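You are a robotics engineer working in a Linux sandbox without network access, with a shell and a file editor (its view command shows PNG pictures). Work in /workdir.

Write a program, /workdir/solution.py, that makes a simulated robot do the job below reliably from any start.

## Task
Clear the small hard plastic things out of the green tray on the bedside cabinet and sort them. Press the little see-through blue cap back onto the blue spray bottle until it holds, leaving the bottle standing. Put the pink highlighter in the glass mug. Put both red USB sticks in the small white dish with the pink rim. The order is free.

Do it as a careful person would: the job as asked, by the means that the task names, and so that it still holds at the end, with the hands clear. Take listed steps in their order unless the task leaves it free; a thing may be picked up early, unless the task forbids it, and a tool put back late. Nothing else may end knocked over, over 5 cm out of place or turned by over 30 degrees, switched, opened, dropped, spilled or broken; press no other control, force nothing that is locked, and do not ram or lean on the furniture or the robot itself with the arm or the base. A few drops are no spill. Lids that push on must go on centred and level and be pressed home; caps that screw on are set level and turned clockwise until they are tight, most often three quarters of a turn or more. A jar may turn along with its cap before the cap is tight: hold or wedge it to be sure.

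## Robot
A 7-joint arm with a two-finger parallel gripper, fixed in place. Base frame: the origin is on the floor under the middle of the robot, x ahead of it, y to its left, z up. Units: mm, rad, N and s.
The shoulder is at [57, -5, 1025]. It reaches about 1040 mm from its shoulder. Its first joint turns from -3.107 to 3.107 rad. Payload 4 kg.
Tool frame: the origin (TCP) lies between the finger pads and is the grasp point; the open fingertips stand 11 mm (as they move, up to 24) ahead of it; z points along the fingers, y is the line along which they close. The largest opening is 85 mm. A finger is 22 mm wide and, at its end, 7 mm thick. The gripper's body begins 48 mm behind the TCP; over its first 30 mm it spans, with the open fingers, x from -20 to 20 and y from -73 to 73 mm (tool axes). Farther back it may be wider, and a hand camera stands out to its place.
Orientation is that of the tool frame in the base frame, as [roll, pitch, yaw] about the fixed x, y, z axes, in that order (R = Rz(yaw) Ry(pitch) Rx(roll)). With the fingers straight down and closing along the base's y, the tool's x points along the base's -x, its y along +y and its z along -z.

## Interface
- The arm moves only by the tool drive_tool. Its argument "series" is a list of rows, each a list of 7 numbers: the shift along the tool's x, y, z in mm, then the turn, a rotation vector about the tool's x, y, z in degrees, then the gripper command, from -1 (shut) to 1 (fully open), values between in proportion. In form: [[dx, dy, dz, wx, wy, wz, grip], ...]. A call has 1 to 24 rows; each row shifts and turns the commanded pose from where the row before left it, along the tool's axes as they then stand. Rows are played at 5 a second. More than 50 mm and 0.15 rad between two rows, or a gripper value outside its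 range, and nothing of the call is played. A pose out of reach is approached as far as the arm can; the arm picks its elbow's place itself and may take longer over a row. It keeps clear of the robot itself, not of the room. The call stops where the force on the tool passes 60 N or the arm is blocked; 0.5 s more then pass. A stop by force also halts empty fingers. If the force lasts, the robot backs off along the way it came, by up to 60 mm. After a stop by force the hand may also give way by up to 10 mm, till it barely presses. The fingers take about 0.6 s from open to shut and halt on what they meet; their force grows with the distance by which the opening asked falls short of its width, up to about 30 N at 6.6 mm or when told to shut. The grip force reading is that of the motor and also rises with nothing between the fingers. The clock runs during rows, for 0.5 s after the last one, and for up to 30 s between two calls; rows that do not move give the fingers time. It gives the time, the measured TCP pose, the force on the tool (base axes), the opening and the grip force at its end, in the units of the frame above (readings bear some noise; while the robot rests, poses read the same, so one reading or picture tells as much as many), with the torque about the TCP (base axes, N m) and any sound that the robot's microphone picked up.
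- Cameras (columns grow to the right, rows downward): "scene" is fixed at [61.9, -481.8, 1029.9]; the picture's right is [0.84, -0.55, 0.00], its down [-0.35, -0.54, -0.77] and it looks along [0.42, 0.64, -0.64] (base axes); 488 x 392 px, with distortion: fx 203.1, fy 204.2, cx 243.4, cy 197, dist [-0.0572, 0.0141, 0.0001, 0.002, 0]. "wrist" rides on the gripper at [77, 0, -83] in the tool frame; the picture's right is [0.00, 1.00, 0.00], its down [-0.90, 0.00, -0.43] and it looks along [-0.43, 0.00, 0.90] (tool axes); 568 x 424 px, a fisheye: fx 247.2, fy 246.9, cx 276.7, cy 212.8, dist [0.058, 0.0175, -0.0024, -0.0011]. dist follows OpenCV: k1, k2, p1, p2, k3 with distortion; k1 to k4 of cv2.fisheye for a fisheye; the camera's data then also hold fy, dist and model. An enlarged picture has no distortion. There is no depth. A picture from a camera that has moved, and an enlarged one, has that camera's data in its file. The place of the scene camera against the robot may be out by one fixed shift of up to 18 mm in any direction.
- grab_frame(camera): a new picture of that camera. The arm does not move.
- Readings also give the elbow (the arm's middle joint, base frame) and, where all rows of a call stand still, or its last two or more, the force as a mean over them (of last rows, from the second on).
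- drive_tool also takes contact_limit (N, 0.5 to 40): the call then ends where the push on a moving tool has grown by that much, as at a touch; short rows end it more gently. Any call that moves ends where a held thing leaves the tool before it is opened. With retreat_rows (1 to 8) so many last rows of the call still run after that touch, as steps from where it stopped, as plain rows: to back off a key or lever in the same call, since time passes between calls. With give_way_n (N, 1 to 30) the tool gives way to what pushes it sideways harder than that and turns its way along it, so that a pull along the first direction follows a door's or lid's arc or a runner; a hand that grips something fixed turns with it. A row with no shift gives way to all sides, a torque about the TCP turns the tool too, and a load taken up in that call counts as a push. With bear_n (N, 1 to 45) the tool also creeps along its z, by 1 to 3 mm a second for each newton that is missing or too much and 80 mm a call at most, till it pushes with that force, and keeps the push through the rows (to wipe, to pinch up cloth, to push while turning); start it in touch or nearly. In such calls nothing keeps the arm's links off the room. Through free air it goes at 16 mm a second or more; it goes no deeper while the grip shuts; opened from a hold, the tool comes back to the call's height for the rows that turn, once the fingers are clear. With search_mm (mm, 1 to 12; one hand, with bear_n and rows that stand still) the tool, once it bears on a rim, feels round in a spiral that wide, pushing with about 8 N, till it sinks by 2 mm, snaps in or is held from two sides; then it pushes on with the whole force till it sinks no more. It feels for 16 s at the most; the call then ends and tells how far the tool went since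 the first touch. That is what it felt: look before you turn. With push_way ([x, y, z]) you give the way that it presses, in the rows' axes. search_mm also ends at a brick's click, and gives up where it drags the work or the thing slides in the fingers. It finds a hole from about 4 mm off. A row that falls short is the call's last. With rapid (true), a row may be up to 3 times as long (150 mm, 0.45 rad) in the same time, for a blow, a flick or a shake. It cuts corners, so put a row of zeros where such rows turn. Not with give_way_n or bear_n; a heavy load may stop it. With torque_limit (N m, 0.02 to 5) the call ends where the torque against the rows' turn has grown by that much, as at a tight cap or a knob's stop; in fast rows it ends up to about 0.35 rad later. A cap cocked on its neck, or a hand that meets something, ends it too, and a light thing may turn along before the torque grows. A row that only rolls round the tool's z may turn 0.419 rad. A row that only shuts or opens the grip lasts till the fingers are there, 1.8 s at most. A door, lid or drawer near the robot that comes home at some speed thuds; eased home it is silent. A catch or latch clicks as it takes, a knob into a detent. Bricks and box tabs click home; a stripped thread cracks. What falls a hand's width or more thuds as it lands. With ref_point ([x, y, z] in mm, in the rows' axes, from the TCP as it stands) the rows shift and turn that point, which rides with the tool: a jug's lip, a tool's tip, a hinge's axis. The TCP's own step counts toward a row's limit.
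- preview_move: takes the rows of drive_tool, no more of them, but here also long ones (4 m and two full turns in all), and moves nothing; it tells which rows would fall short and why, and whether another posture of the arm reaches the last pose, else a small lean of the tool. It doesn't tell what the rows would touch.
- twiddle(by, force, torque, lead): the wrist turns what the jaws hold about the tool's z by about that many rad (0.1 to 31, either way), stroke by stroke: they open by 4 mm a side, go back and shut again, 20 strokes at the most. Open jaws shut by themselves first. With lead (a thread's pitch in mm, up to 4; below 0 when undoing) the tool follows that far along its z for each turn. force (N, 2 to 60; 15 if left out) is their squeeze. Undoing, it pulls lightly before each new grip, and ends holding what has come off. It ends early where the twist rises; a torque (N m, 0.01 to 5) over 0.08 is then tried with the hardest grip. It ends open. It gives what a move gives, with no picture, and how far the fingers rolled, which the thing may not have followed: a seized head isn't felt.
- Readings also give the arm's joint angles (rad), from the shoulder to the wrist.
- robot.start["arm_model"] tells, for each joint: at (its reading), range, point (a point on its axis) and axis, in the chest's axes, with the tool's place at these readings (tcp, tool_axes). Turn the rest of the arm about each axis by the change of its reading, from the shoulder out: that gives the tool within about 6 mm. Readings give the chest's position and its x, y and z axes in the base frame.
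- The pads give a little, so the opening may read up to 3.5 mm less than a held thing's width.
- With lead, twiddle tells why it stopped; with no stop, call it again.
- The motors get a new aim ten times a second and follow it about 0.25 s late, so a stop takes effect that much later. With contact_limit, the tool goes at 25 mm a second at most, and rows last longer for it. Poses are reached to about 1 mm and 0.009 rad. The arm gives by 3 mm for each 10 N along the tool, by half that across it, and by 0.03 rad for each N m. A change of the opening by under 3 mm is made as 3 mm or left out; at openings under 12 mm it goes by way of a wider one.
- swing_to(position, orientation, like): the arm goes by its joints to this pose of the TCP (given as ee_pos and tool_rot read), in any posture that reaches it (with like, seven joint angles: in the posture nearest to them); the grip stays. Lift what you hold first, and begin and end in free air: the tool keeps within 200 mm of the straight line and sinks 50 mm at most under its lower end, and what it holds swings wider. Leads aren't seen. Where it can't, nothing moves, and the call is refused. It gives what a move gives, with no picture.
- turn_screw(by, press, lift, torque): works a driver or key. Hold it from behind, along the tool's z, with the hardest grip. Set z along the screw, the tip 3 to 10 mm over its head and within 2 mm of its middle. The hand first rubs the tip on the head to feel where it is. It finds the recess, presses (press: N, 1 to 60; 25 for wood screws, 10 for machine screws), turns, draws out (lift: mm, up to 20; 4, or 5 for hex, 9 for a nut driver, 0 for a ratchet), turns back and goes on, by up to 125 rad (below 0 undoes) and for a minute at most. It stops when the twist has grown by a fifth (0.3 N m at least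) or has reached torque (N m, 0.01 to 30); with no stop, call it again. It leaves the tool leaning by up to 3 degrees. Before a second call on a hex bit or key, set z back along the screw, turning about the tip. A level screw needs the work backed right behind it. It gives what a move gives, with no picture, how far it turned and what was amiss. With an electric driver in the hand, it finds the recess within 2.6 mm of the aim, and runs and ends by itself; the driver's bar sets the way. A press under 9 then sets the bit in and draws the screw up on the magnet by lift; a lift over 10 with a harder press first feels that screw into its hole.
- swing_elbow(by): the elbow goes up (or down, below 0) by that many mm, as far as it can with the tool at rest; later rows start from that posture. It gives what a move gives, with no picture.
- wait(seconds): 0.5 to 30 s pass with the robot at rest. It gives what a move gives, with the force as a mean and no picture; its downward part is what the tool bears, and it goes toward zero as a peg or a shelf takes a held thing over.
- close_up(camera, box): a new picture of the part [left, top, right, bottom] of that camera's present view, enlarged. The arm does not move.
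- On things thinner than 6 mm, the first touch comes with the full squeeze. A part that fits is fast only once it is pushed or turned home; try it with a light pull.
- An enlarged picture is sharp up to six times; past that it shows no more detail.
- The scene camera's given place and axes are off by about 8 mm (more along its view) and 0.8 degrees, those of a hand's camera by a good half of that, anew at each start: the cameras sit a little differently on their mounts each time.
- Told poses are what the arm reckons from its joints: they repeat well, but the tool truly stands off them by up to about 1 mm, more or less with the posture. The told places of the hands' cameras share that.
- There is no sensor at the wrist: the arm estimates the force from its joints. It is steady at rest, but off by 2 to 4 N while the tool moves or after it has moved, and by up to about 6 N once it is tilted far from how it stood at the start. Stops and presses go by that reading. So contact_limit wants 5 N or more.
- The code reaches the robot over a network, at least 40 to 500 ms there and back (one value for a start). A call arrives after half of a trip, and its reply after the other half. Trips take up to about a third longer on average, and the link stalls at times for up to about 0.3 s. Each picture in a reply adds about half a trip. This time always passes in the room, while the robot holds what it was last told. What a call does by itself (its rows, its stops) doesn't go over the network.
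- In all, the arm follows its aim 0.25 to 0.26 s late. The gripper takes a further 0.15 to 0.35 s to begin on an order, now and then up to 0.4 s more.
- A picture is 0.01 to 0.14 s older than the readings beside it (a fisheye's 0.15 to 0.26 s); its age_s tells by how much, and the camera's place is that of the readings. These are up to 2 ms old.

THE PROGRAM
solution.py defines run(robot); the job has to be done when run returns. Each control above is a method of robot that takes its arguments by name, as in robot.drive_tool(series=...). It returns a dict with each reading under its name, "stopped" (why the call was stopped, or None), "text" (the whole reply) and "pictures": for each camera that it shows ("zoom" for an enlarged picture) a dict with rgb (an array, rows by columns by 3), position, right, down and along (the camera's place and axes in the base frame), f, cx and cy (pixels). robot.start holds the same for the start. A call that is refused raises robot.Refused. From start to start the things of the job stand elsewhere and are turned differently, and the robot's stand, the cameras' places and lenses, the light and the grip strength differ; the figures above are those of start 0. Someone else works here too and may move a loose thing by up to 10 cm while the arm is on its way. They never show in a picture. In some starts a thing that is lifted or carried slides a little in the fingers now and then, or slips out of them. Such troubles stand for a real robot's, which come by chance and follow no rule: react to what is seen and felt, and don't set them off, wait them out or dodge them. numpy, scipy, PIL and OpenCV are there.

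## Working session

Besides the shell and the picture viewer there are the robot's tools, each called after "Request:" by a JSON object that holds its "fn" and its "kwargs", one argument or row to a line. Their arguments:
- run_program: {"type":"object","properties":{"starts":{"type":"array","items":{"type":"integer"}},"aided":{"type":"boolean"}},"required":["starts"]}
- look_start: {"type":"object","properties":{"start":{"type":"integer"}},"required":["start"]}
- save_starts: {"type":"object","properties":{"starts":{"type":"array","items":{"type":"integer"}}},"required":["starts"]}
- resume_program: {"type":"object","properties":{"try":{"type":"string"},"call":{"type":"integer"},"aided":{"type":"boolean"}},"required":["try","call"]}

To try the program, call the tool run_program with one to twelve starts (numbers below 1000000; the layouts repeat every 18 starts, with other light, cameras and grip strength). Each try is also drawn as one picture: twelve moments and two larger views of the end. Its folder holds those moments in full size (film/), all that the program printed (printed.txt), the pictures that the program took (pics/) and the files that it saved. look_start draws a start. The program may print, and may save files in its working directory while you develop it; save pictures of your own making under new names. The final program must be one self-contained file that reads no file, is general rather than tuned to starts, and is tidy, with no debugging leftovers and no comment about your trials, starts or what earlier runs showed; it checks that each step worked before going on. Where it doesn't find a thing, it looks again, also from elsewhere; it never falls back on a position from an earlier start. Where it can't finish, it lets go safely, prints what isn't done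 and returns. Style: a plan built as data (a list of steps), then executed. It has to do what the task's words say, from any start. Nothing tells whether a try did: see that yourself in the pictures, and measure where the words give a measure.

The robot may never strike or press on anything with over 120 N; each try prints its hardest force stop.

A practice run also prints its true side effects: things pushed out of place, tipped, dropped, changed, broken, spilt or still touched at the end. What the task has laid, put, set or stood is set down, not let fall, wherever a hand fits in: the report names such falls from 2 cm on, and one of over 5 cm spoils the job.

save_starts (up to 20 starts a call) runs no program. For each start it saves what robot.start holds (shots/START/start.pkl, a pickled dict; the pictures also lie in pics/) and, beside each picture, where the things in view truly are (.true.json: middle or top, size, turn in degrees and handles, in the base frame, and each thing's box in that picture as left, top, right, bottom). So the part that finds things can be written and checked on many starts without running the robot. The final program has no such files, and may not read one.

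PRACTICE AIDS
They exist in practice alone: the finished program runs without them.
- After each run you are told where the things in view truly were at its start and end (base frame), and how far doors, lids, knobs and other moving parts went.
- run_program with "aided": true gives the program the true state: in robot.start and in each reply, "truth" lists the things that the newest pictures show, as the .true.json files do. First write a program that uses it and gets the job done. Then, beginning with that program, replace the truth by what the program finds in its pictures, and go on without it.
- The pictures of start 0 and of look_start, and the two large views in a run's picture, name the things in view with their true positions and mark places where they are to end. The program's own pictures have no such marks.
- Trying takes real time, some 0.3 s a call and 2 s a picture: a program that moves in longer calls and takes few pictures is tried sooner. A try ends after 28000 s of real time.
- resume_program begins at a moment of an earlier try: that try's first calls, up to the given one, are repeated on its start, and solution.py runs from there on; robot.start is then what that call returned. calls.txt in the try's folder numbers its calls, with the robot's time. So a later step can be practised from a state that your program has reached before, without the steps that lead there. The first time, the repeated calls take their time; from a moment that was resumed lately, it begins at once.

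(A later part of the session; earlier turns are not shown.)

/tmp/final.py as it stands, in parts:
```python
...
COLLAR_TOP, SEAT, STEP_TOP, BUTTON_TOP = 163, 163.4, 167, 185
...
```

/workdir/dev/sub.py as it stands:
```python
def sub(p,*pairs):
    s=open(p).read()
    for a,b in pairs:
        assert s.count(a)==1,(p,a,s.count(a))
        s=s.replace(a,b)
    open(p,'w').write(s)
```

```bash
cd /workdir && ls && cat src/h_skills.py
```

```text
dev
pics
runs
shots
solution.py
src
start0
# ---------------------------------------------------------------- taking and putting

GRIP_WIDTHS = {PEN: (12, 19), STICK: (6.5, 21), CAP: (20, 25.5)}

# Where the cap is pressed, in turn: toward the robot (a press drifts away from it) and sideways.
PRESS_SEARCH = (0.5, 0), (1.1, 0), (0.4, 0), (0.8, 0.6), (0.8, -0.6), (-0.4, 0), (0, 0.6), (0, -0.6)


def slant(axis):
    """How far a direction in the tool frame leans from the fingers' way toward the camera's side."""
    return np.degrees(np.arctan2(axis[0], axis[2]))


def fingertips(opening):
    return box((-11, -opening / 2 - 6, TIP), (11, opening / 2 + 6, TIP))


def grasp(cost, point, depth, yaw, tilt, opening, lean=0):
    """The way that has the fingertips on both sides of the point, and this far down past it."""
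    axes = turn(lean * level(yaw)) @ downward(yaw, tilt)
    lowest = (fingertips(opening) @ axes.T)[:, 2].min()
    return Way(cost, Pose(point - flat(TIP * axes[:, 2]) - (depth + lowest) * Z, axes), opening)


def pen_grasps(pen, front):
    """Near one end and from aslant, so that the other end can be made to point down."""
    for end, shift, tilt, lean, gap in product((1, -1), (33, 27, 39, 20, 45), (35, 28, 42, 52), (0, -8, 8), (14, 8)):
        along = end * pen.R[:, 0]
        cost = (end < 0) + abs(shift - 33) / 6 + abs(tilt - 35) / 7 + abs(lean) / 2 + (14 - gap) / 4
        yield grasp(cost, pen.p - shift * along, 6.5, heading(along), tilt, 17 + gap, lean)


def stick_grasps(stick, front):
    """Across the red part, whether it lies flat or on its edge."""
    width, depth = (17, 3) if abs(stick.R[2, 2]) > 0.7 else (9, 6)
    for end, shift, tilt, lean, gap in product((1, -1), (3, -3, 9, -9), (12, 22, 2, -12, 32), (0, -8, 8), (14, 8)):
        cost = (end < 0) + abs(shift - 3) / 6 + abs(tilt - 12) / 7 + abs(lean) / 2 + (14 - gap) / 4
        yield grasp(cost, stick @ (shift * X), depth, heading(end * stick.R[:, 0]), tilt, width + gap, lean)


def cap_grasps(cap, front):
    """From above if it stands. If it has fallen over, from so far aslant that it can be given a quarter turn."""
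    middle, mouth = cap @ CAP.middle, -cap.R[:, 2]
    if abs(mouth[2]) > 0.7:
        tilts, depth = ((-15, -24), 7.7) if mouth[2] < 0 else ((45, -45), 10)
        for swing, tilt, opening in product(range(-180, 180, 15), tilts, (44, 33)):
            cost = abs(swing) / 30 + (tilt != tilts[0]) * 2 + (44 - opening) / 6
            yield grasp(cost, middle, depth, front + swing, tilt, opening)
        return
    for end, tilt, lean, opening in product((1, -1), (45, 0, -20, 20), (0, -8, 8, -16, 16), (40, 32)):
        cost = (tilt != 45) * 15 + abs(tilt) / 20 + abs(lean) / 2 + (40 - opening) / 6
        yield grasp(cost, middle + 2 * mouth, 10, heading(end * mouth), end * tilt, opening, lean)


def drags(thing, cost):
    """The shut fingertips on top of the thing."""
    kind, pose = thing
    top = np.append((pose @ kind.middle)[:2], (pose @ kind.points)[:, 2].max())
    for yaw, tilt, side in product(range(0, 360, 15), (0, -20), (0, -3, 3)):
        spot = top + tilt / 3 * level(yaw) + side * level(yaw + 90)
        yield grasp(cost + abs(tilt) / 4 + abs(side), spot, 0, yaw, tilt, 0)


def drag_clear(worker, thing, way):
    """With the fingertips lightly on it, slide the thing to where it has more room."""
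    arm, scene = worker.arm, worker.scene

    def room(shift):
        moved = thing.pose + shift
        return scene.clearance(thing.kind.balls(), [moved], thing) - norm(moved.p - scene.top.p) / 10

    print(f"The {thing.kind.name} lies too tight to be grasped and is slid aside.")
    arm.touch(way.pose + -8 * Z, 5, pace=3)
    arm.shift(-2 * Z, 1)
    arm.shift(max((24 * level(bearing) for bearing in range(0, 360, 15)), key=room), 3)
    arm.shift(40 * Z, 10)


def pick(worker, kind):
    """Take up the loose thing of this kind that is easiest to get at, and see how it is held.
    Where there is no room for that, only make room."""
    arm, grasps = worker.arm, {PEN: pen_grasps, STICK: stick_grasps, CAP: cap_grasps}[kind]

    def ways(thing):
        tight = any(norm(thing.pose.p - spot) < 8 for spot in worker.tight_spots)
        return [*grasps(thing.pose, worker.scene.front), *drags(thing, -5 if tight else 30)]

    thing, way = worker.line_up(kind, ways)
    arm.open(way.opening)
    arm.move(way.pose + 45 * Z, way.pose + 25 * Z, within=0.8)
    worker.confirm(thing)
    if not way.opening:
        worker.tight_spots.clear()
        return drag_clear(worker, thing, way)
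    if arm.touch(way.pose, 8):
        if arm.pose.p[2] > way.pose.p[2] + 4:
            worker.tight_spots.append(thing.pose.p)
            raise Setback(f"the fingers met something above the {kind.name}")
        arm.move(arm.pose + 1.5 * Z, within=3)
    arm.open(0)
    if not GRIP_WIDTHS[kind][0] < arm.width < GRIP_WIDTHS[kind][1]:
        arm.open(way.opening)
        raise Setback(f"the fingers did not close on the {kind.name}")
    worker.scene.replace(thing)
    in_tool = arm.pose.inverse() @ thing.pose
    arm.held = Thing(kind, in_tool + -(in_tool @ kind.middle)[1] * Y)
    arm.move(arm.pose + 45 * Z, within=3, pace=20)
    worker.check_hold()


def resting(arm, place, offset, axes):
    """The tool pose with these axes that has the held thing just down on the floor of the dish or tray,
    this far off its middle."""
    kind, pose = arm.held
    centres = pose @ kind.balls()[:, :3] @ axes.T
    points = np.vstack([pose @ kind.points @ axes.T, centres - 4 * Z, fingertips(arm.width) @ axes.T])
    aside = offset - flat(centres.mean(axis=0))
    floor = np.interp(norm(flat(points + aside)), *DISH_INSIDE) if place.kind is DISH else TRAY_FLOOR
    return Pose(place.pose.p + aside + np.max(floor - points[:, 2]) * Z, axes)


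def lower(worker, place, way, hover, early):
    """Bring the held thing down onto the place and let go, unless it is stopped more than `early` too high.

    The mug and the tray are felt for; the dish is not pressed on, as that would tip it.
    """
    arm = worker.arm
    arm.move(way.pose + max(arm.pose.p[2] - way.pose.p[2], hover) * Z, way.pose + hover * Z)
    arm.touch(way.pose if place.kind is DISH else way.pose + -8 * Z, 6.5)
    if arm.pose.p[2] > way.pose.p[2] + early:
        raise Setback(f"the {arm.held.kind.name} met something on its way down")
    if place.kind is not TRAY:
        worker.confirm(place)
    arm.open(way.opening)


def stand_in_mug(worker):
    """Lower the held highlighter into the mug till it touches the bottom, and let it lean."""
    arm = worker.arm

    def ways(mug):
        pen = arm.held.pose
        along = pen.R[:, 0] * np.sign(pen.R[:, 0] @ (pen.p - TIP * Z))
        for swing in range(-90, 180, 15):
            axes = downward(worker.scene.front + swing, np.clip(15 - slant(along), -45, 0))
            bottom = mug.pose.p + MUG_FLOOR * Z + 40 * flat(axes @ along)
            yield Way(abs(swing) / 30, Pose(bottom - axes @ (pen.p + 60 * along), axes), 30)

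    lower(worker, *worker.line_up(MUG, ways), APPROACHES[MUG].hover, early=20)
    arm.move(arm.pose + (20 * Z - 70 * arm.pose.R[:, 2]), within=3)


def lay_in_dish(worker):
    """Set the held USB stick down in the dish, to one side, which leaves room for the other."""
    arm = worker.arm

    def ways(dish):
        along = arm.held.pose.R[:, 0]
        tilt = np.clip(90 - slant(along * np.sign(along[0])), -20, 35)
        for swing, side in product(range(-180, 180, 15), (15, -15, 19, -19, 24, -24, 30, -30)):
            axes = downward(heading(arm.pose.R[:, 1]) + 90 + swing, tilt)
            yield Way(abs(swing) / 45 + abs(side) / 2, resting(arm, dish, side * axes[:, 1], axes), arm.width + 7)

    lower(worker, *worker.line_up(DISH, ways), 20, early=10)
    arm.move(arm.pose + 70 * Z, within=3)


def set_down(worker):
    """Set the held thing on a free part of the tray; the cap upright, if the wrist can turn that far,
    or else on its side with its closed end toward the robot, from where it can be turned further."""
    arm, (kind, pose) = worker.arm, worker.arm.held
    axis = -pose.R[:, 2] if kind is CAP else pose.R[:, 0]

    def ways(tray):
        for lie, yaw, x, y in product((0, 90, -90), range(0, 360, 15), (0, -50, 50), (0, -35, 35)):
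            tilt = wrapped(lie - slant(axis))
            if abs(tilt) < 55 and (lie or kind is CAP):
                axes = downward(yaw, np.clip(tilt, -48, 48))
                cost = abs(wrapped(yaw - heading(arm.pose.R[:, 1]) - 90)) / 90 + (abs(x) + abs(y)) / 30
                if lie and kind is CAP:
                    cost += 20 - 8 * (axes @ axis) @ unit(flat(tray.pose.p))
                yield Way(cost, resting(arm, tray, tray.pose.R @ (x, y, 0), axes), arm.width + 12)

    tray, way = worker.choose(TRAY, ways)
    worker.travel(way.pose + APPROACHES[TRAY].hover * Z)
    lower(worker, tray, way, 25, early=15)
    arm.move(arm.pose + 60 * Z, within=3)


def press_on_bottle(worker):
    """Centre the held cap over the spray button, lower it onto its seat and press till it snaps."""
    arm = worker.arm

    def ways(bottle):
        for swing in range(-90, 180, 10):
            axes = downward(worker.scene.front + swing, -slant(-arm.held.pose.R[:, 2]))
            yield Way(abs(swing) / 20, Pose(bottle.pose.p + SEAT * Z - axes @ arm.held.pose.p, axes), 40)

    def rim_at(height):
        return seat + (height - SEAT) * Z

    if not -5 < slant(-arm.held.pose.R[:, 2]) < 33:
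        return set_down(worker)
    bottle, way = worker.line_up(BOTTLE, ways)
    seat, arm.heard_snap = way.pose, False
    arm.move(rim_at(BUTTON_TOP + 12), within=0.6)
    worker.confirm(bottle)
    if arm.touch(rim_at(STEP_TOP + 3), 5, pace=2):
        raise Setback("the cap did not pass over the spray button")
    sight = (seat @ arm.mount).p - (seat @ arm.held.pose).p
    for inward, aside in PRESS_SEARCH:
        arm.move(rim_at(STEP_TOP + 1.5) + turn(heading(-seat.p) * Z) @ (inward, aside, 0), within=0.4, pace=4)
        pressed = arm.press(3, 12)
        height = SEAT + pressed.p[2] - seat.p[2]
        if height < SEAT - 4:
            raise Setback("the bottle did not bear the cap")
        if arm.heard_snap or height < (SEAT + STEP_TOP) / 2:
            arm.open(way.opening)
            return arm.move(arm.pose + 50 * Z, within=3)
        # The pictures are least sure along the line of sight, and the height felt tells that error.
        seat += np.clip(height - STEP_TOP, -1, 1) * sight / sight[2]
    raise Setback("the cap did not snap on")


def let_go(worker):
    """Come straight down till something is touched, and open the fingers there."""
    arm = worker.arm
    arm.touch(arm.pose + (worker.scene.top.p[2] - arm.pose.p[2]) * Z, 5)
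    arm.open(arm.width + 12)
    rise(worker)


def rise(worker):
    """Go straight up, clear of everything."""
    arm = worker.arm
    arm.shift(10 * Z, 3)
    arm.move(arm.pose + max(worker.scene.top.p[2] + 230 - arm.pose.p[2], 40) * Z, within=3)


# ---------------------------------------------------------------- the plan

Step = namedtuple("Step", "goal take place put done")

PLAN = [
    Step("the highlighter is in the mug", PEN, MUG, stand_in_mug,
         lambda scene: scene.pen_in_mug),
    Step("one USB stick is in the dish", STICK, DISH, lay_in_dish,
         lambda scene: scene.sticks_in_dish >= 1),
    Step("both USB sticks are in the dish", STICK, DISH, lay_in_dish,
         lambda scene: scene.sticks_in_dish >= 2 and not scene.free(STICK)),
    Step("the cap is fast on the standing bottle", CAP, BOTTLE, press_on_bottle,
         lambda scene: scene.cap_on_bottle and scene.all(BOTTLE)),
]
ROUNDS, TRIES = 3, 4


def attempt(action, worker, *arguments):
    """Carry out an action. After a setback, tell of it and get the hand clear."""
    try:
        return action(worker, *arguments)
    except (Setback, worker.arm.robot.Refused) as trouble:
        print(f"Setback: {trouble}.")
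    with suppress(Setback):
        rise(worker)


def carry_out(step, worker):
    """Try a step till a fresh survey shows it done, or the tries are used up. The hand ends empty."""
    def ready(scene):
        return step.done(scene) or (scene.free(step.take) and scene.all(step.place))

    if not ready(worker.scene):
        attempt(Worker.survey, worker, ready)
    for _ in range(TRIES):
        if step.done(worker.scene) or not ready(worker.scene):
            return
        attempt(pick, worker, step.take)
        for put in (step.put, step.put, step.put, set_down, let_go):
            if worker.arm.held:
                attempt(put, worker)
        attempt(Worker.survey, worker, ready)


def run(robot):
    worker = Worker(robot)
    try:
        worker.find_cabinet()
    except Setback as trouble:
        print(f"Nothing was done: {trouble}.")
        return
    attempt(Worker.survey, worker, Scene.is_complete)
    for step in PLAN * ROUNDS:
        carry_out(step, worker)
    left = [step.goal for step in PLAN if not step.done(worker.scene)]
    print("Not achieved: " + "; ".join(left) + "." if left else "All done.")
```

```bash
cd /workdir && ls src && cat dev/build.sh && grep -n "def press" -A45 src/*arm*.py | head -120; cat /tmp/t6.py
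```

```text
a_geometry.py
b_models.py
c_vision.py
d_things.py
e_scene.py
f_arm.py
g_worker.py
h_skills.py
#!/bin/bash
cd /workdir; cat src/*.py > /tmp/final.py; python3 -c "exec(open('/tmp/final.py').read())" || exit 1
if [ "$1" = final ]; then cp /tmp/final.py solution.py; else cat /tmp/final.py dev/hook.py > solution.py; fi; wc -l solution.py
81:    def press(self, gap, force):
82-        """Cross a small gap, press down with this force and ease off there. Gives the pose at the deepest.
83-
84-        The arm gives outward under the load, so the aim leans inward to keep the tool in its place.
85-        """
86-        step, unloaded = -3 * (Z + 0.3 * unit(flat(self.pose.p))), self.reply["wrist_force"][2]
87-        aim = self.pose.p - gap * Z
88-        self.shift(-gap * Z, 1)
89-        for _ in range(6):
90-            self.shift(step, 1.5)
91-            aim += step
92-            if self.reply["wrist_force"][2] - unloaded > force:
93-                break
94-        deepest = self.pose
95-        self.shift(deepest.p - aim, 3)
96-        return deepest
97-
98-    def swing(self, goal):
99-        """Go by the joints, into a posture with the elbow up. Tells whether that could be done."""
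100-        like = [np.radians(heading(goal.p)), 0.6, 0, 1.9, 0, 0.6, np.radians(self.winding(goal) - 180)]
101-        angles = Rotation.from_matrix(goal.R).as_euler("xyz")
102-        try:
103-            self.reply = self.robot.swing_to(position=goal.p.tolist(), orientation=angles.tolist(), like=like)
104-        except self.robot.Refused:
105-            return False
106-        self.rest()
107-        return True
108-
109-    def open(self, opening):
110-        self.held = None
111-        if opening != self.opening:
112-            self.opening = opening
113-            self.rest()
114-
115-    def picture(self, point, radius):
116-        """An enlarged wrist picture of the ball of this radius round this point."""
117-        local = (self.pose @ self.mount).inverse() @ point
118-        angle = np.arctan2(norm(local[:2]), local[2])
119-        centre = (self.lens["cx"], self.lens["cy"]) + self.lens["f"] * angle * unit(local[:2])
120-        half = int(np.clip(self.lens["f"] * np.arctan(radius / norm(local)), 47, 205))
121-        x, y = np.clip(centre, half, np.array(self.lens["rgb"].shape[1::-1]) - half - 1).astype(int).tolist()
122-        return self.robot.close_up(camera="wrist", box=[x - half, y - half, x + half, y + half])["pictures"]["zoom"]
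123-
124-    def look(self, point, radius):
125-        """A view of that ball. The tool's pose is taken from the picture's data, which are the steadier."""
126-        picture = self.picture(point, radius)
import glob,re,numpy as np
np.set_printoptions(precision=1,suppress=True,linewidth=200)
rows=[]
for f in sorted(glob.glob('runs/030_*/notes.txt')):
    seat=None; P=[]
    for l in open(f):
        m=re.match(r'\[\d+\] choose spray bottle \[(.*?)\] yaw (-?\d+)',l)
        if m and not P: seat=np.array(m[1].split(),float); yaw=float(m[2])
        m=re.match(r'\[\d+\] press \[(.*?)\] (True|False) (.*)',l)
        if m: P.append((np.array(m[1].split(),float),m[2]=='True',eval(m[3])))
    if not P: continue
    r=seat[:2]/np.linalg.norm(seat[:2]); t=np.array([-r[1],r[0]])
    d=lambda p:np.array([(p-seat)[:2]@r,(p-seat)[:2]@t,(p-seat)[2]])
    # path of the last press
    print(f[5:17],'yaw',yaw,'az %.0f'%np.degrees(np.arctan2(r[1],r[0])),len(P),' '.join(str(d(p)) for p,_,_ in P))
    rows.append((len(P),d(P[0][0]),d(P[-1][0]),(P[-1][0]-seat)))
for sel in (lambda n:n==1,lambda n:n>1):
    R=[x for x in rows if sel(x[0])]
    print(len(R),'first',np.mean([x[1] for x in R],0),np.std([x[1] for x in R],0),'last',np.mean([x[2] for x in R],0),np.std([x[2] for x in R],0),'xyz',np.mean([x[3] for x in R],0))
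```

```bash
cd /workdir && python3 /tmp/t6.py; cat src/f_arm.py; cat dev/hook.py
```

```text
030_start109 yaw 225.0 az 16 1 [-0.3 -0.2 -0.5]
030_start117 yaw 225.0 az 17 1 [-0.6 -0.1 -0.6]
030_start118 yaw 225.0 az 18 1 [-0.3  0.2 -1.3]
030_start20/ yaw 225.0 az 20 2 [0.6 0.4 3.1] [-0.1 -0.1 -0.3]
030_start33/ yaw 225.0 az 23 1 [-0.9 -0.3 -0.6]
030_start34/ yaw 225.0 az 23 2 [ 0.1 -0.4  2.9] [ 0.2  0.5 -0.6]
030_start37/ yaw 225.0 az 16 9 [-0.  -0.4  2.4] [1.5 0.5 2.2] [2.  0.5 2.4] [ 1.4 -0.7  2.3] [2.3 0.4 2.4] [3.3 0.5 2.5] [ 2.5 -0.1  2.3] [2.1 0.6 2.3] [ 1.1 -0.  -0.9]
030_start38/ yaw 225.0 az 20 1 [-0.1  0.  -0.4]
030_start39/ yaw 225.0 az 21 1 [-0.4 -0.2  0.1]
030_start40/ yaw 225.0 az 23 10 [ 0.4 -0.4  2.3] [ 1.  -0.1  2.2] [1.6 0.6 2.1] [2.  0.  2.2] [1.6 1.1 2.2] [2.6 0.9 2.2] [3.6 0.7 2.2] [2.7 0.6 2.2] [2.7 0.  2.2] [ 1.5  0.4 -1. ]
6 first [-0.4 -0.1 -0.5] [0.3 0.2 0.4] last [-0.4 -0.1 -0.5] [0.3 0.2 0.4] xyz [-0.4 -0.2 -0.5]
4 first [ 0.3 -0.2  2.7] [0.2 0.4 0.3] last [ 0.7  0.2 -0.7] [0.7 0.2 0.3] xyz [ 0.6  0.4 -0.7]
# ---------------------------------------------------------------- the arm

class Arm:
    """Moves, grips and takes pictures. `held` is the thing in the fingers, posed in the tool frame."""

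    def __init__(self, robot):
        self.robot, self.reply = robot, robot.start
        self.opening, self.held, self.heard_snap = FULLY_OPEN, None, False
        self.mount, self.mount_support, self.white = CAMERA, 0.4, (1, 1, 1)
        self.told_mount, self.looks = CAMERA, 0
        self.lens = robot.start["pictures"]["wrist"]
        model = robot.start["arm_model"]
        shoulder, elbow, wrist = np.array(model["point"])[1::2]
        self.shoulder = robot.start["chest position"] + shoulder
        self.span = norm(elbow - shoulder) + norm(wrist - elbow)
        self.hand_length = norm(model["tcp"] - wrist)

    @property
    def pose(self):
        return Pose(self.reply["ee_pos"], Rotation.from_euler("xyz", self.reply["tool_rot"]).as_matrix())

    @property
    def width(self):
        return self.reply["gripper_width"]

    def winding(self, pose):
        """How far the last joint is turned from its stop at this pose: 0 to 360."""
        return (heading(pose.R[:, 1]) - 90 - heading(pose @ (-self.hand_length * Z))) % 360

    def reaches(self, pose):
        wrist = pose @ (-self.hand_length * Z)
        return 300 < norm(wrist - self.shoulder) < self.span - 12 and 16 < self.winding(pose) < 335

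    def play(self, steps, **options):
        rows = [[*map(float, step), 2 * self.opening / FULLY_OPEN - 1] for step in steps]
        for first in range(0, len(rows), 24):
            self.reply = self.robot.drive_tool(series=rows[first:first + 24], **options)
            self.heard_snap |= "snap" in self.reply["text"]
            if self.reply["stopped"]:
                break
        if self.held and "left the tool" in str(self.reply["stopped"]):
            self.reply = self.robot.wait(seconds=1)
        if self.held and self.width < 5:
            name, self.held = self.held.kind.name, None
            raise Setback(f"the {name} slipped out of the fingers")

    def rest(self):
        self.play(np.zeros((2, 6)))

    def shift(self, vector, pace):
        """Shift the aim by this vector, whether or not the tool can follow."""
        count = int(np.ceil(norm(vector) / pace))
        self.play([np.append(vector @ self.pose.R / count, np.zeros(3))] * count + [np.zeros(6)] * 2)

    def steps(self, goals, pace):
        """Rows that lead through the goals, easing in and out of each leg."""
        poses = [self.pose]
        for goal in goals:
            start = poses[-1]
            count = int(np.ceil(1.5 * max(norm(goal.p - start.p) / pace, norm(start.turn_to(goal)) / 8, 1e-6)))
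            poses += [start.toward(goal, s * s * (3 - 2 * s)) for s in np.arange(1, count + 1) / count]
        return [np.append(a.inverse() @ b.p, a.turn_to(b)) for a, b in zip(poses, poses[1:])]

    def move(self, *goals, within=1.5, pace=45):
        """Move through free air and come to rest at the last goal."""
        goal = goals[-1]
        for _ in range(4):
            self.play(self.steps(goals, pace) + [np.zeros(6)] * 2)
            miss, askew = norm(goal.p - self.pose.p), norm(self.pose.turn_to(goal))
            if self.reply["stopped"] or miss > 25 or (miss < within and askew < 0.5 + within / 2):
                break
            goals = [goal]
        if miss > 4 or askew > 4:
            raise Setback("the arm did not get where it was sent")

    def touch(self, goal, force, pace=6):
        """Move gently toward the goal. Tells whether something was touched on the way."""
        self.play(self.steps([goal], pace) + [np.zeros(6)], contact_limit=force)
        return bool(self.reply["stopped"])

    def press(self, gap, force):
        """Cross a small gap, press down with this force and ease off there. Gives the pose at the deepest.

        The arm gives outward under the load, so the aim leans inward to keep the tool in its place.
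        """
        step, unloaded = -3 * (Z + 0.3 * unit(flat(self.pose.p))), self.reply["wrist_force"][2]
        aim = self.pose.p - gap * Z
        self.shift(-gap * Z, 1)
        for _ in range(6):
            self.shift(step, 1.5)
            aim += step
            if self.reply["wrist_force"][2] - unloaded > force:
                break
        deepest = self.pose
        self.shift(deepest.p - aim, 3)
        return deepest

    def swing(self, goal):
        """Go by the joints, into a posture with the elbow up. Tells whether that could be done."""
        like = [np.radians(heading(goal.p)), 0.6, 0, 1.9, 0, 0.6, np.radians(self.winding(goal) - 180)]
        angles = Rotation.from_matrix(goal.R).as_euler("xyz")
        try:
            self.reply = self.robot.swing_to(position=goal.p.tolist(), orientation=angles.tolist(), like=like)
        except self.robot.Refused:
            return False
        self.rest()
        return True

    def open(self, opening):
        self.held = None
        if opening != self.opening:
            self.opening = opening
            self.rest()

    def picture(self, point, radius):
        """An enlarged wrist picture of the ball of this radius round this point."""
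        local = (self.pose @ self.mount).inverse() @ point
        angle = np.arctan2(norm(local[:2]), local[2])
        centre = (self.lens["cx"], self.lens["cy"]) + self.lens["f"] * angle * unit(local[:2])
        half = int(np.clip(self.lens["f"] * np.arctan(radius / norm(local)), 47, 205))
        x, y = np.clip(centre, half, np.array(self.lens["rgb"].shape[1::-1]) - half - 1).astype(int).tolist()
        return self.robot.close_up(camera="wrist", box=[x - half, y - half, x + half, y + half])["pictures"]["zoom"]

    def look(self, point, radius):
        """A view of that ball. The tool's pose is taken from the picture's data, which are the steadier."""
        picture = self.picture(point, radius)
        told = Pose(picture["position"], np.column_stack([picture[axis] for axis in ("right", "down", "along")]))
        self.looks += 1
        self.told_mount = self.told_mount.toward(self.pose.inverse() @ told, 1 / self.looks)
        return View(picture, told @ self.told_mount.inverse(), self.mount, self.white)

    def look_down(self):
        """A picture of all that lies under the hand."""
        return self.look(self.pose @ (-20, 0, 300), 380)

    def calibrate(self):
        """Measure the camera's mount and colour cast, unless they are known well. The best measure is kept."""
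        if self.mount_support > 0.8:
            return
        self.open(0)
        shut = self.picture(self.pose @ (11, 0, 3), 32)
        self.open(FULLY_OPEN)
        mount = measure_mount(self.picture(self.pose @ (11, 0, -15), 58), shut)
        if mount.support > self.mount_support:
            (self.mount, self.mount_support), self.white = mount, measure_white(shut, mount.pose)




# ======== development recorder (not part of the final program)
import pickle as _pk, traceback as _tb
np.set_printoptions(precision=1, suppress=True, linewidth=200)
_LOG = []; _ST = {'truth': {}, 'robot': None}
_NM = {'highlighter': 'highlighter', 'USB stick': 'usb stick', 'cap': 'spray cap', 'spray bottle': 'blue spray bottle', 'mug': 'glass mug', 'dish': 'trinket dish', 'tray': 'small tray'}
def _terr(kind, pose):
    ts = [t for t in _ST['truth'] or [] if t['name'] == _NM[kind.name]]
    if not ts: return None
    c = pose @ {'highlighter': (0, 0, 0), 'USB stick': (7, 0, 0), 'cap': (0, 0, 13), 'spray bottle': (0, 0, 83.5), 'mug': (0, 0, 44), 'dish': (0, 0, 12), 'tray': (0, 0, 12.5)}[kind.name]
    return min((c + k * pose.R[:, 0] - np.array(t['centre']) + (19.5 * level(t['yaw']) if kind is MUG else 0) for t in ts for k in ((0, -14) if kind is STICK else (0,))), key=norm)
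def _note(*a):
    line = ' '.join(str(x) for x in a); _LOG.append(dict(tag='note', text=line)); _F.write(f"[{_ST.get('n',0)}] {line}\n"); _F.flush()
class _Rec:
    def __init__(s, r): s.r = r; s.start = r.start; s.Refused = r.Refused; s.last = r.start
    def __getattr__(s, name):
        f = getattr(s.r, name)
        def g(**kw):
            out = f(**kw); _ST['n'] = _ST.get('n', 0) + 1
            if name == 'close_up':
                _ST['truth'] = out.get('truth')
                _LOG.append(dict(tag='pic', n=_ST['n'], pic=out['pictures']['zoom'], truth=out.get('truth'), r={k: v for k, v in s.last.items() if k != 'pictures'}, stack=[fr.name for fr in _tb.extract_stack()][-7:-1]))
            else:
                s.last = out; _LOG.append(dict(tag='move', n=_ST['n'], name=name, kw=kw, r={k: v for k, v in out.items() if k != 'pictures'}))
                heard = [l for l in out['text'].split('\n') if l.startswith('heard')]
                if out['stopped'] or heard or 'bear_n' in kw: _note('   ', name, {k: v for k, v in kw.items() if k in ('contact_limit', 'bear_n')}, str(out['stopped'])[:45], heard, np.array(out['ee_pos']), np.array(out['wrist_force']), out['gripper_width'])
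            return out
        return g
def _wrap(cls, name, after):
    old = getattr(cls, name)
    def new(self, *a, **k):
        try: out = old(self, *a, **k)
        except Setback as e:
            _note('SETBACK in', name, e); raise
        after(self, a, out); return out
    setattr(cls, name, new)
_wrap(Arm, 'calibrate', lambda s, a, o: (_note('mount', s.mount_support, (CAMERA.inverse() @ s.mount).p), _LOG.append(dict(tag='mount', p=s.mount.p, R=s.mount.R, white=s.white))))
_wrap(Scene, 'read', lambda s, a, o: _note('read top %.1f' % s.top.p[2], s.pen_in_mug, s.sticks_in_dish, *[f"{t.kind.name[:4]}{_terr(t.kind, t.pose) if _ST['truth'] else t.pose.p}" for t in s.things]))
_wrap(Worker, 'inspect', lambda s, a, o: _note('inspect', a[0].kind.name, o[0] and (o[0].pose.p, _terr(*o[0]), 'yaw %.1f' % heading(o[0].pose.R[:, 0]), o[0].pose.R[2].round(2).tolist(), ['%.2f' % o[0].kind.support([v], o[0].pose) for v in o[1]])))
_wrap(Worker, 'check_hold', lambda s, a, o: _note('hold', s.arm.held.kind.name, s.arm.held.pose.p, 'slant %.1f' % slant(-s.arm.held.pose.R[:, 2] if s.arm.held.kind is CAP else s.arm.held.pose.R[:, 0]), _terr(s.arm.held.kind, s.arm.pose @ s.arm.held.pose), s.arm.width))
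_wrap(Worker, 'choose', lambda s, a, o: _note('choose', a[0].name, o[1].pose.p, 'yaw %.0f tilt %.0f' % (heading(o[1].pose.R[:, 1]) + 90, np.degrees(np.arcsin(o[1].pose.R[2, 0]))), 'open %.0f' % o[1].opening, 'gap %.1f' % s.scene.clearance(s.balls(o[1].opening), [o[1].pose], o[0])))
_wrap(Worker, 'look_for_cap_on_bottle', lambda s, a, o: _note('cap on bottle', s.scene.cap_on_bottle, [t.pose.p for t in s.scene.all(CAP)]))
_wrap(Arm, 'move', lambda s, a, o: None)
_wrap(Arm, 'press', lambda s, a, o: _note('press', o.p, s.heard_snap, [(l['r']['ee_pos'], l['r']['wrist_force'][2]) for l in _LOG if l['tag'] == 'move'][-9:]))
_st = still_there
def still_there(thing, view):
    out = _st(thing, view); k, pose = thing
    _LOG.append(dict(tag='confirm', n=_ST['n'], kind=k.name, p=pose.p, R=pose.R))
    f = k.fit([view], [pose], NEAR[1:4], (5, 3, 0.5, 0, 0, 0))
    _note('confirm', k.name, out, '%.2f' % f.support, f.pose.p - pose.p, 'off:', ['%.2f' % k.fit([view], [pose + 30 * level(b)], NEAR[1:4], (5, 3, 0.5, 0, 0, 0)).support for b in range(0, 360, 60)])
    return out
_at = attempt
def attempt(action, worker, *a):
    def act(*b):
        try: return action(*b)
        except Exception as e:
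            _note('SETBACK', action.__name__, e); raise
    return _at(act, worker, *a)
_run = run
def run(robot):
    global _F
    _F = open('notes.txt', 'w')
    try: _run(_Rec(robot))
    finally: _pk.dump(_LOG, open('log.pkl', 'wb'))
```

```bash
cd /workdir && python3 - <<'E'
import sys; sys.path.insert(0,'dev')
from sub import sub
sub('src/h_skills.py',
 ("    sight = (seat @ arm.mount).p - (seat @ arm.held.pose).p\n",""),
 ("        # The pictures are least sure along the line of sight, and the height felt tells that error.\n        seat += np.clip(height - STEP_TOP, -1, 1) * sight / sight[2]\n","        seat += np.clip(height - STEP_TOP, -1, 1) * Z\n"),
 ("PRESS_SEARCH = (0.5, 0), (1.1, 0), (0.4, 0), (0.8, 0.6), (0.8, -0.6), (-0.4, 0), (0, 0.6), (0, -0.6)",
  "PRESS_SEARCH = (0.6, 0), (1.2, 0), (0.2, 0), (0.8, 0.6), (0.8, -0.6), (1.7, 0), (-0.4, 0), (0, 0.6), (0, -0.6)"))
E
bash dev/build.sh
```

```text
1386 solution.py
```

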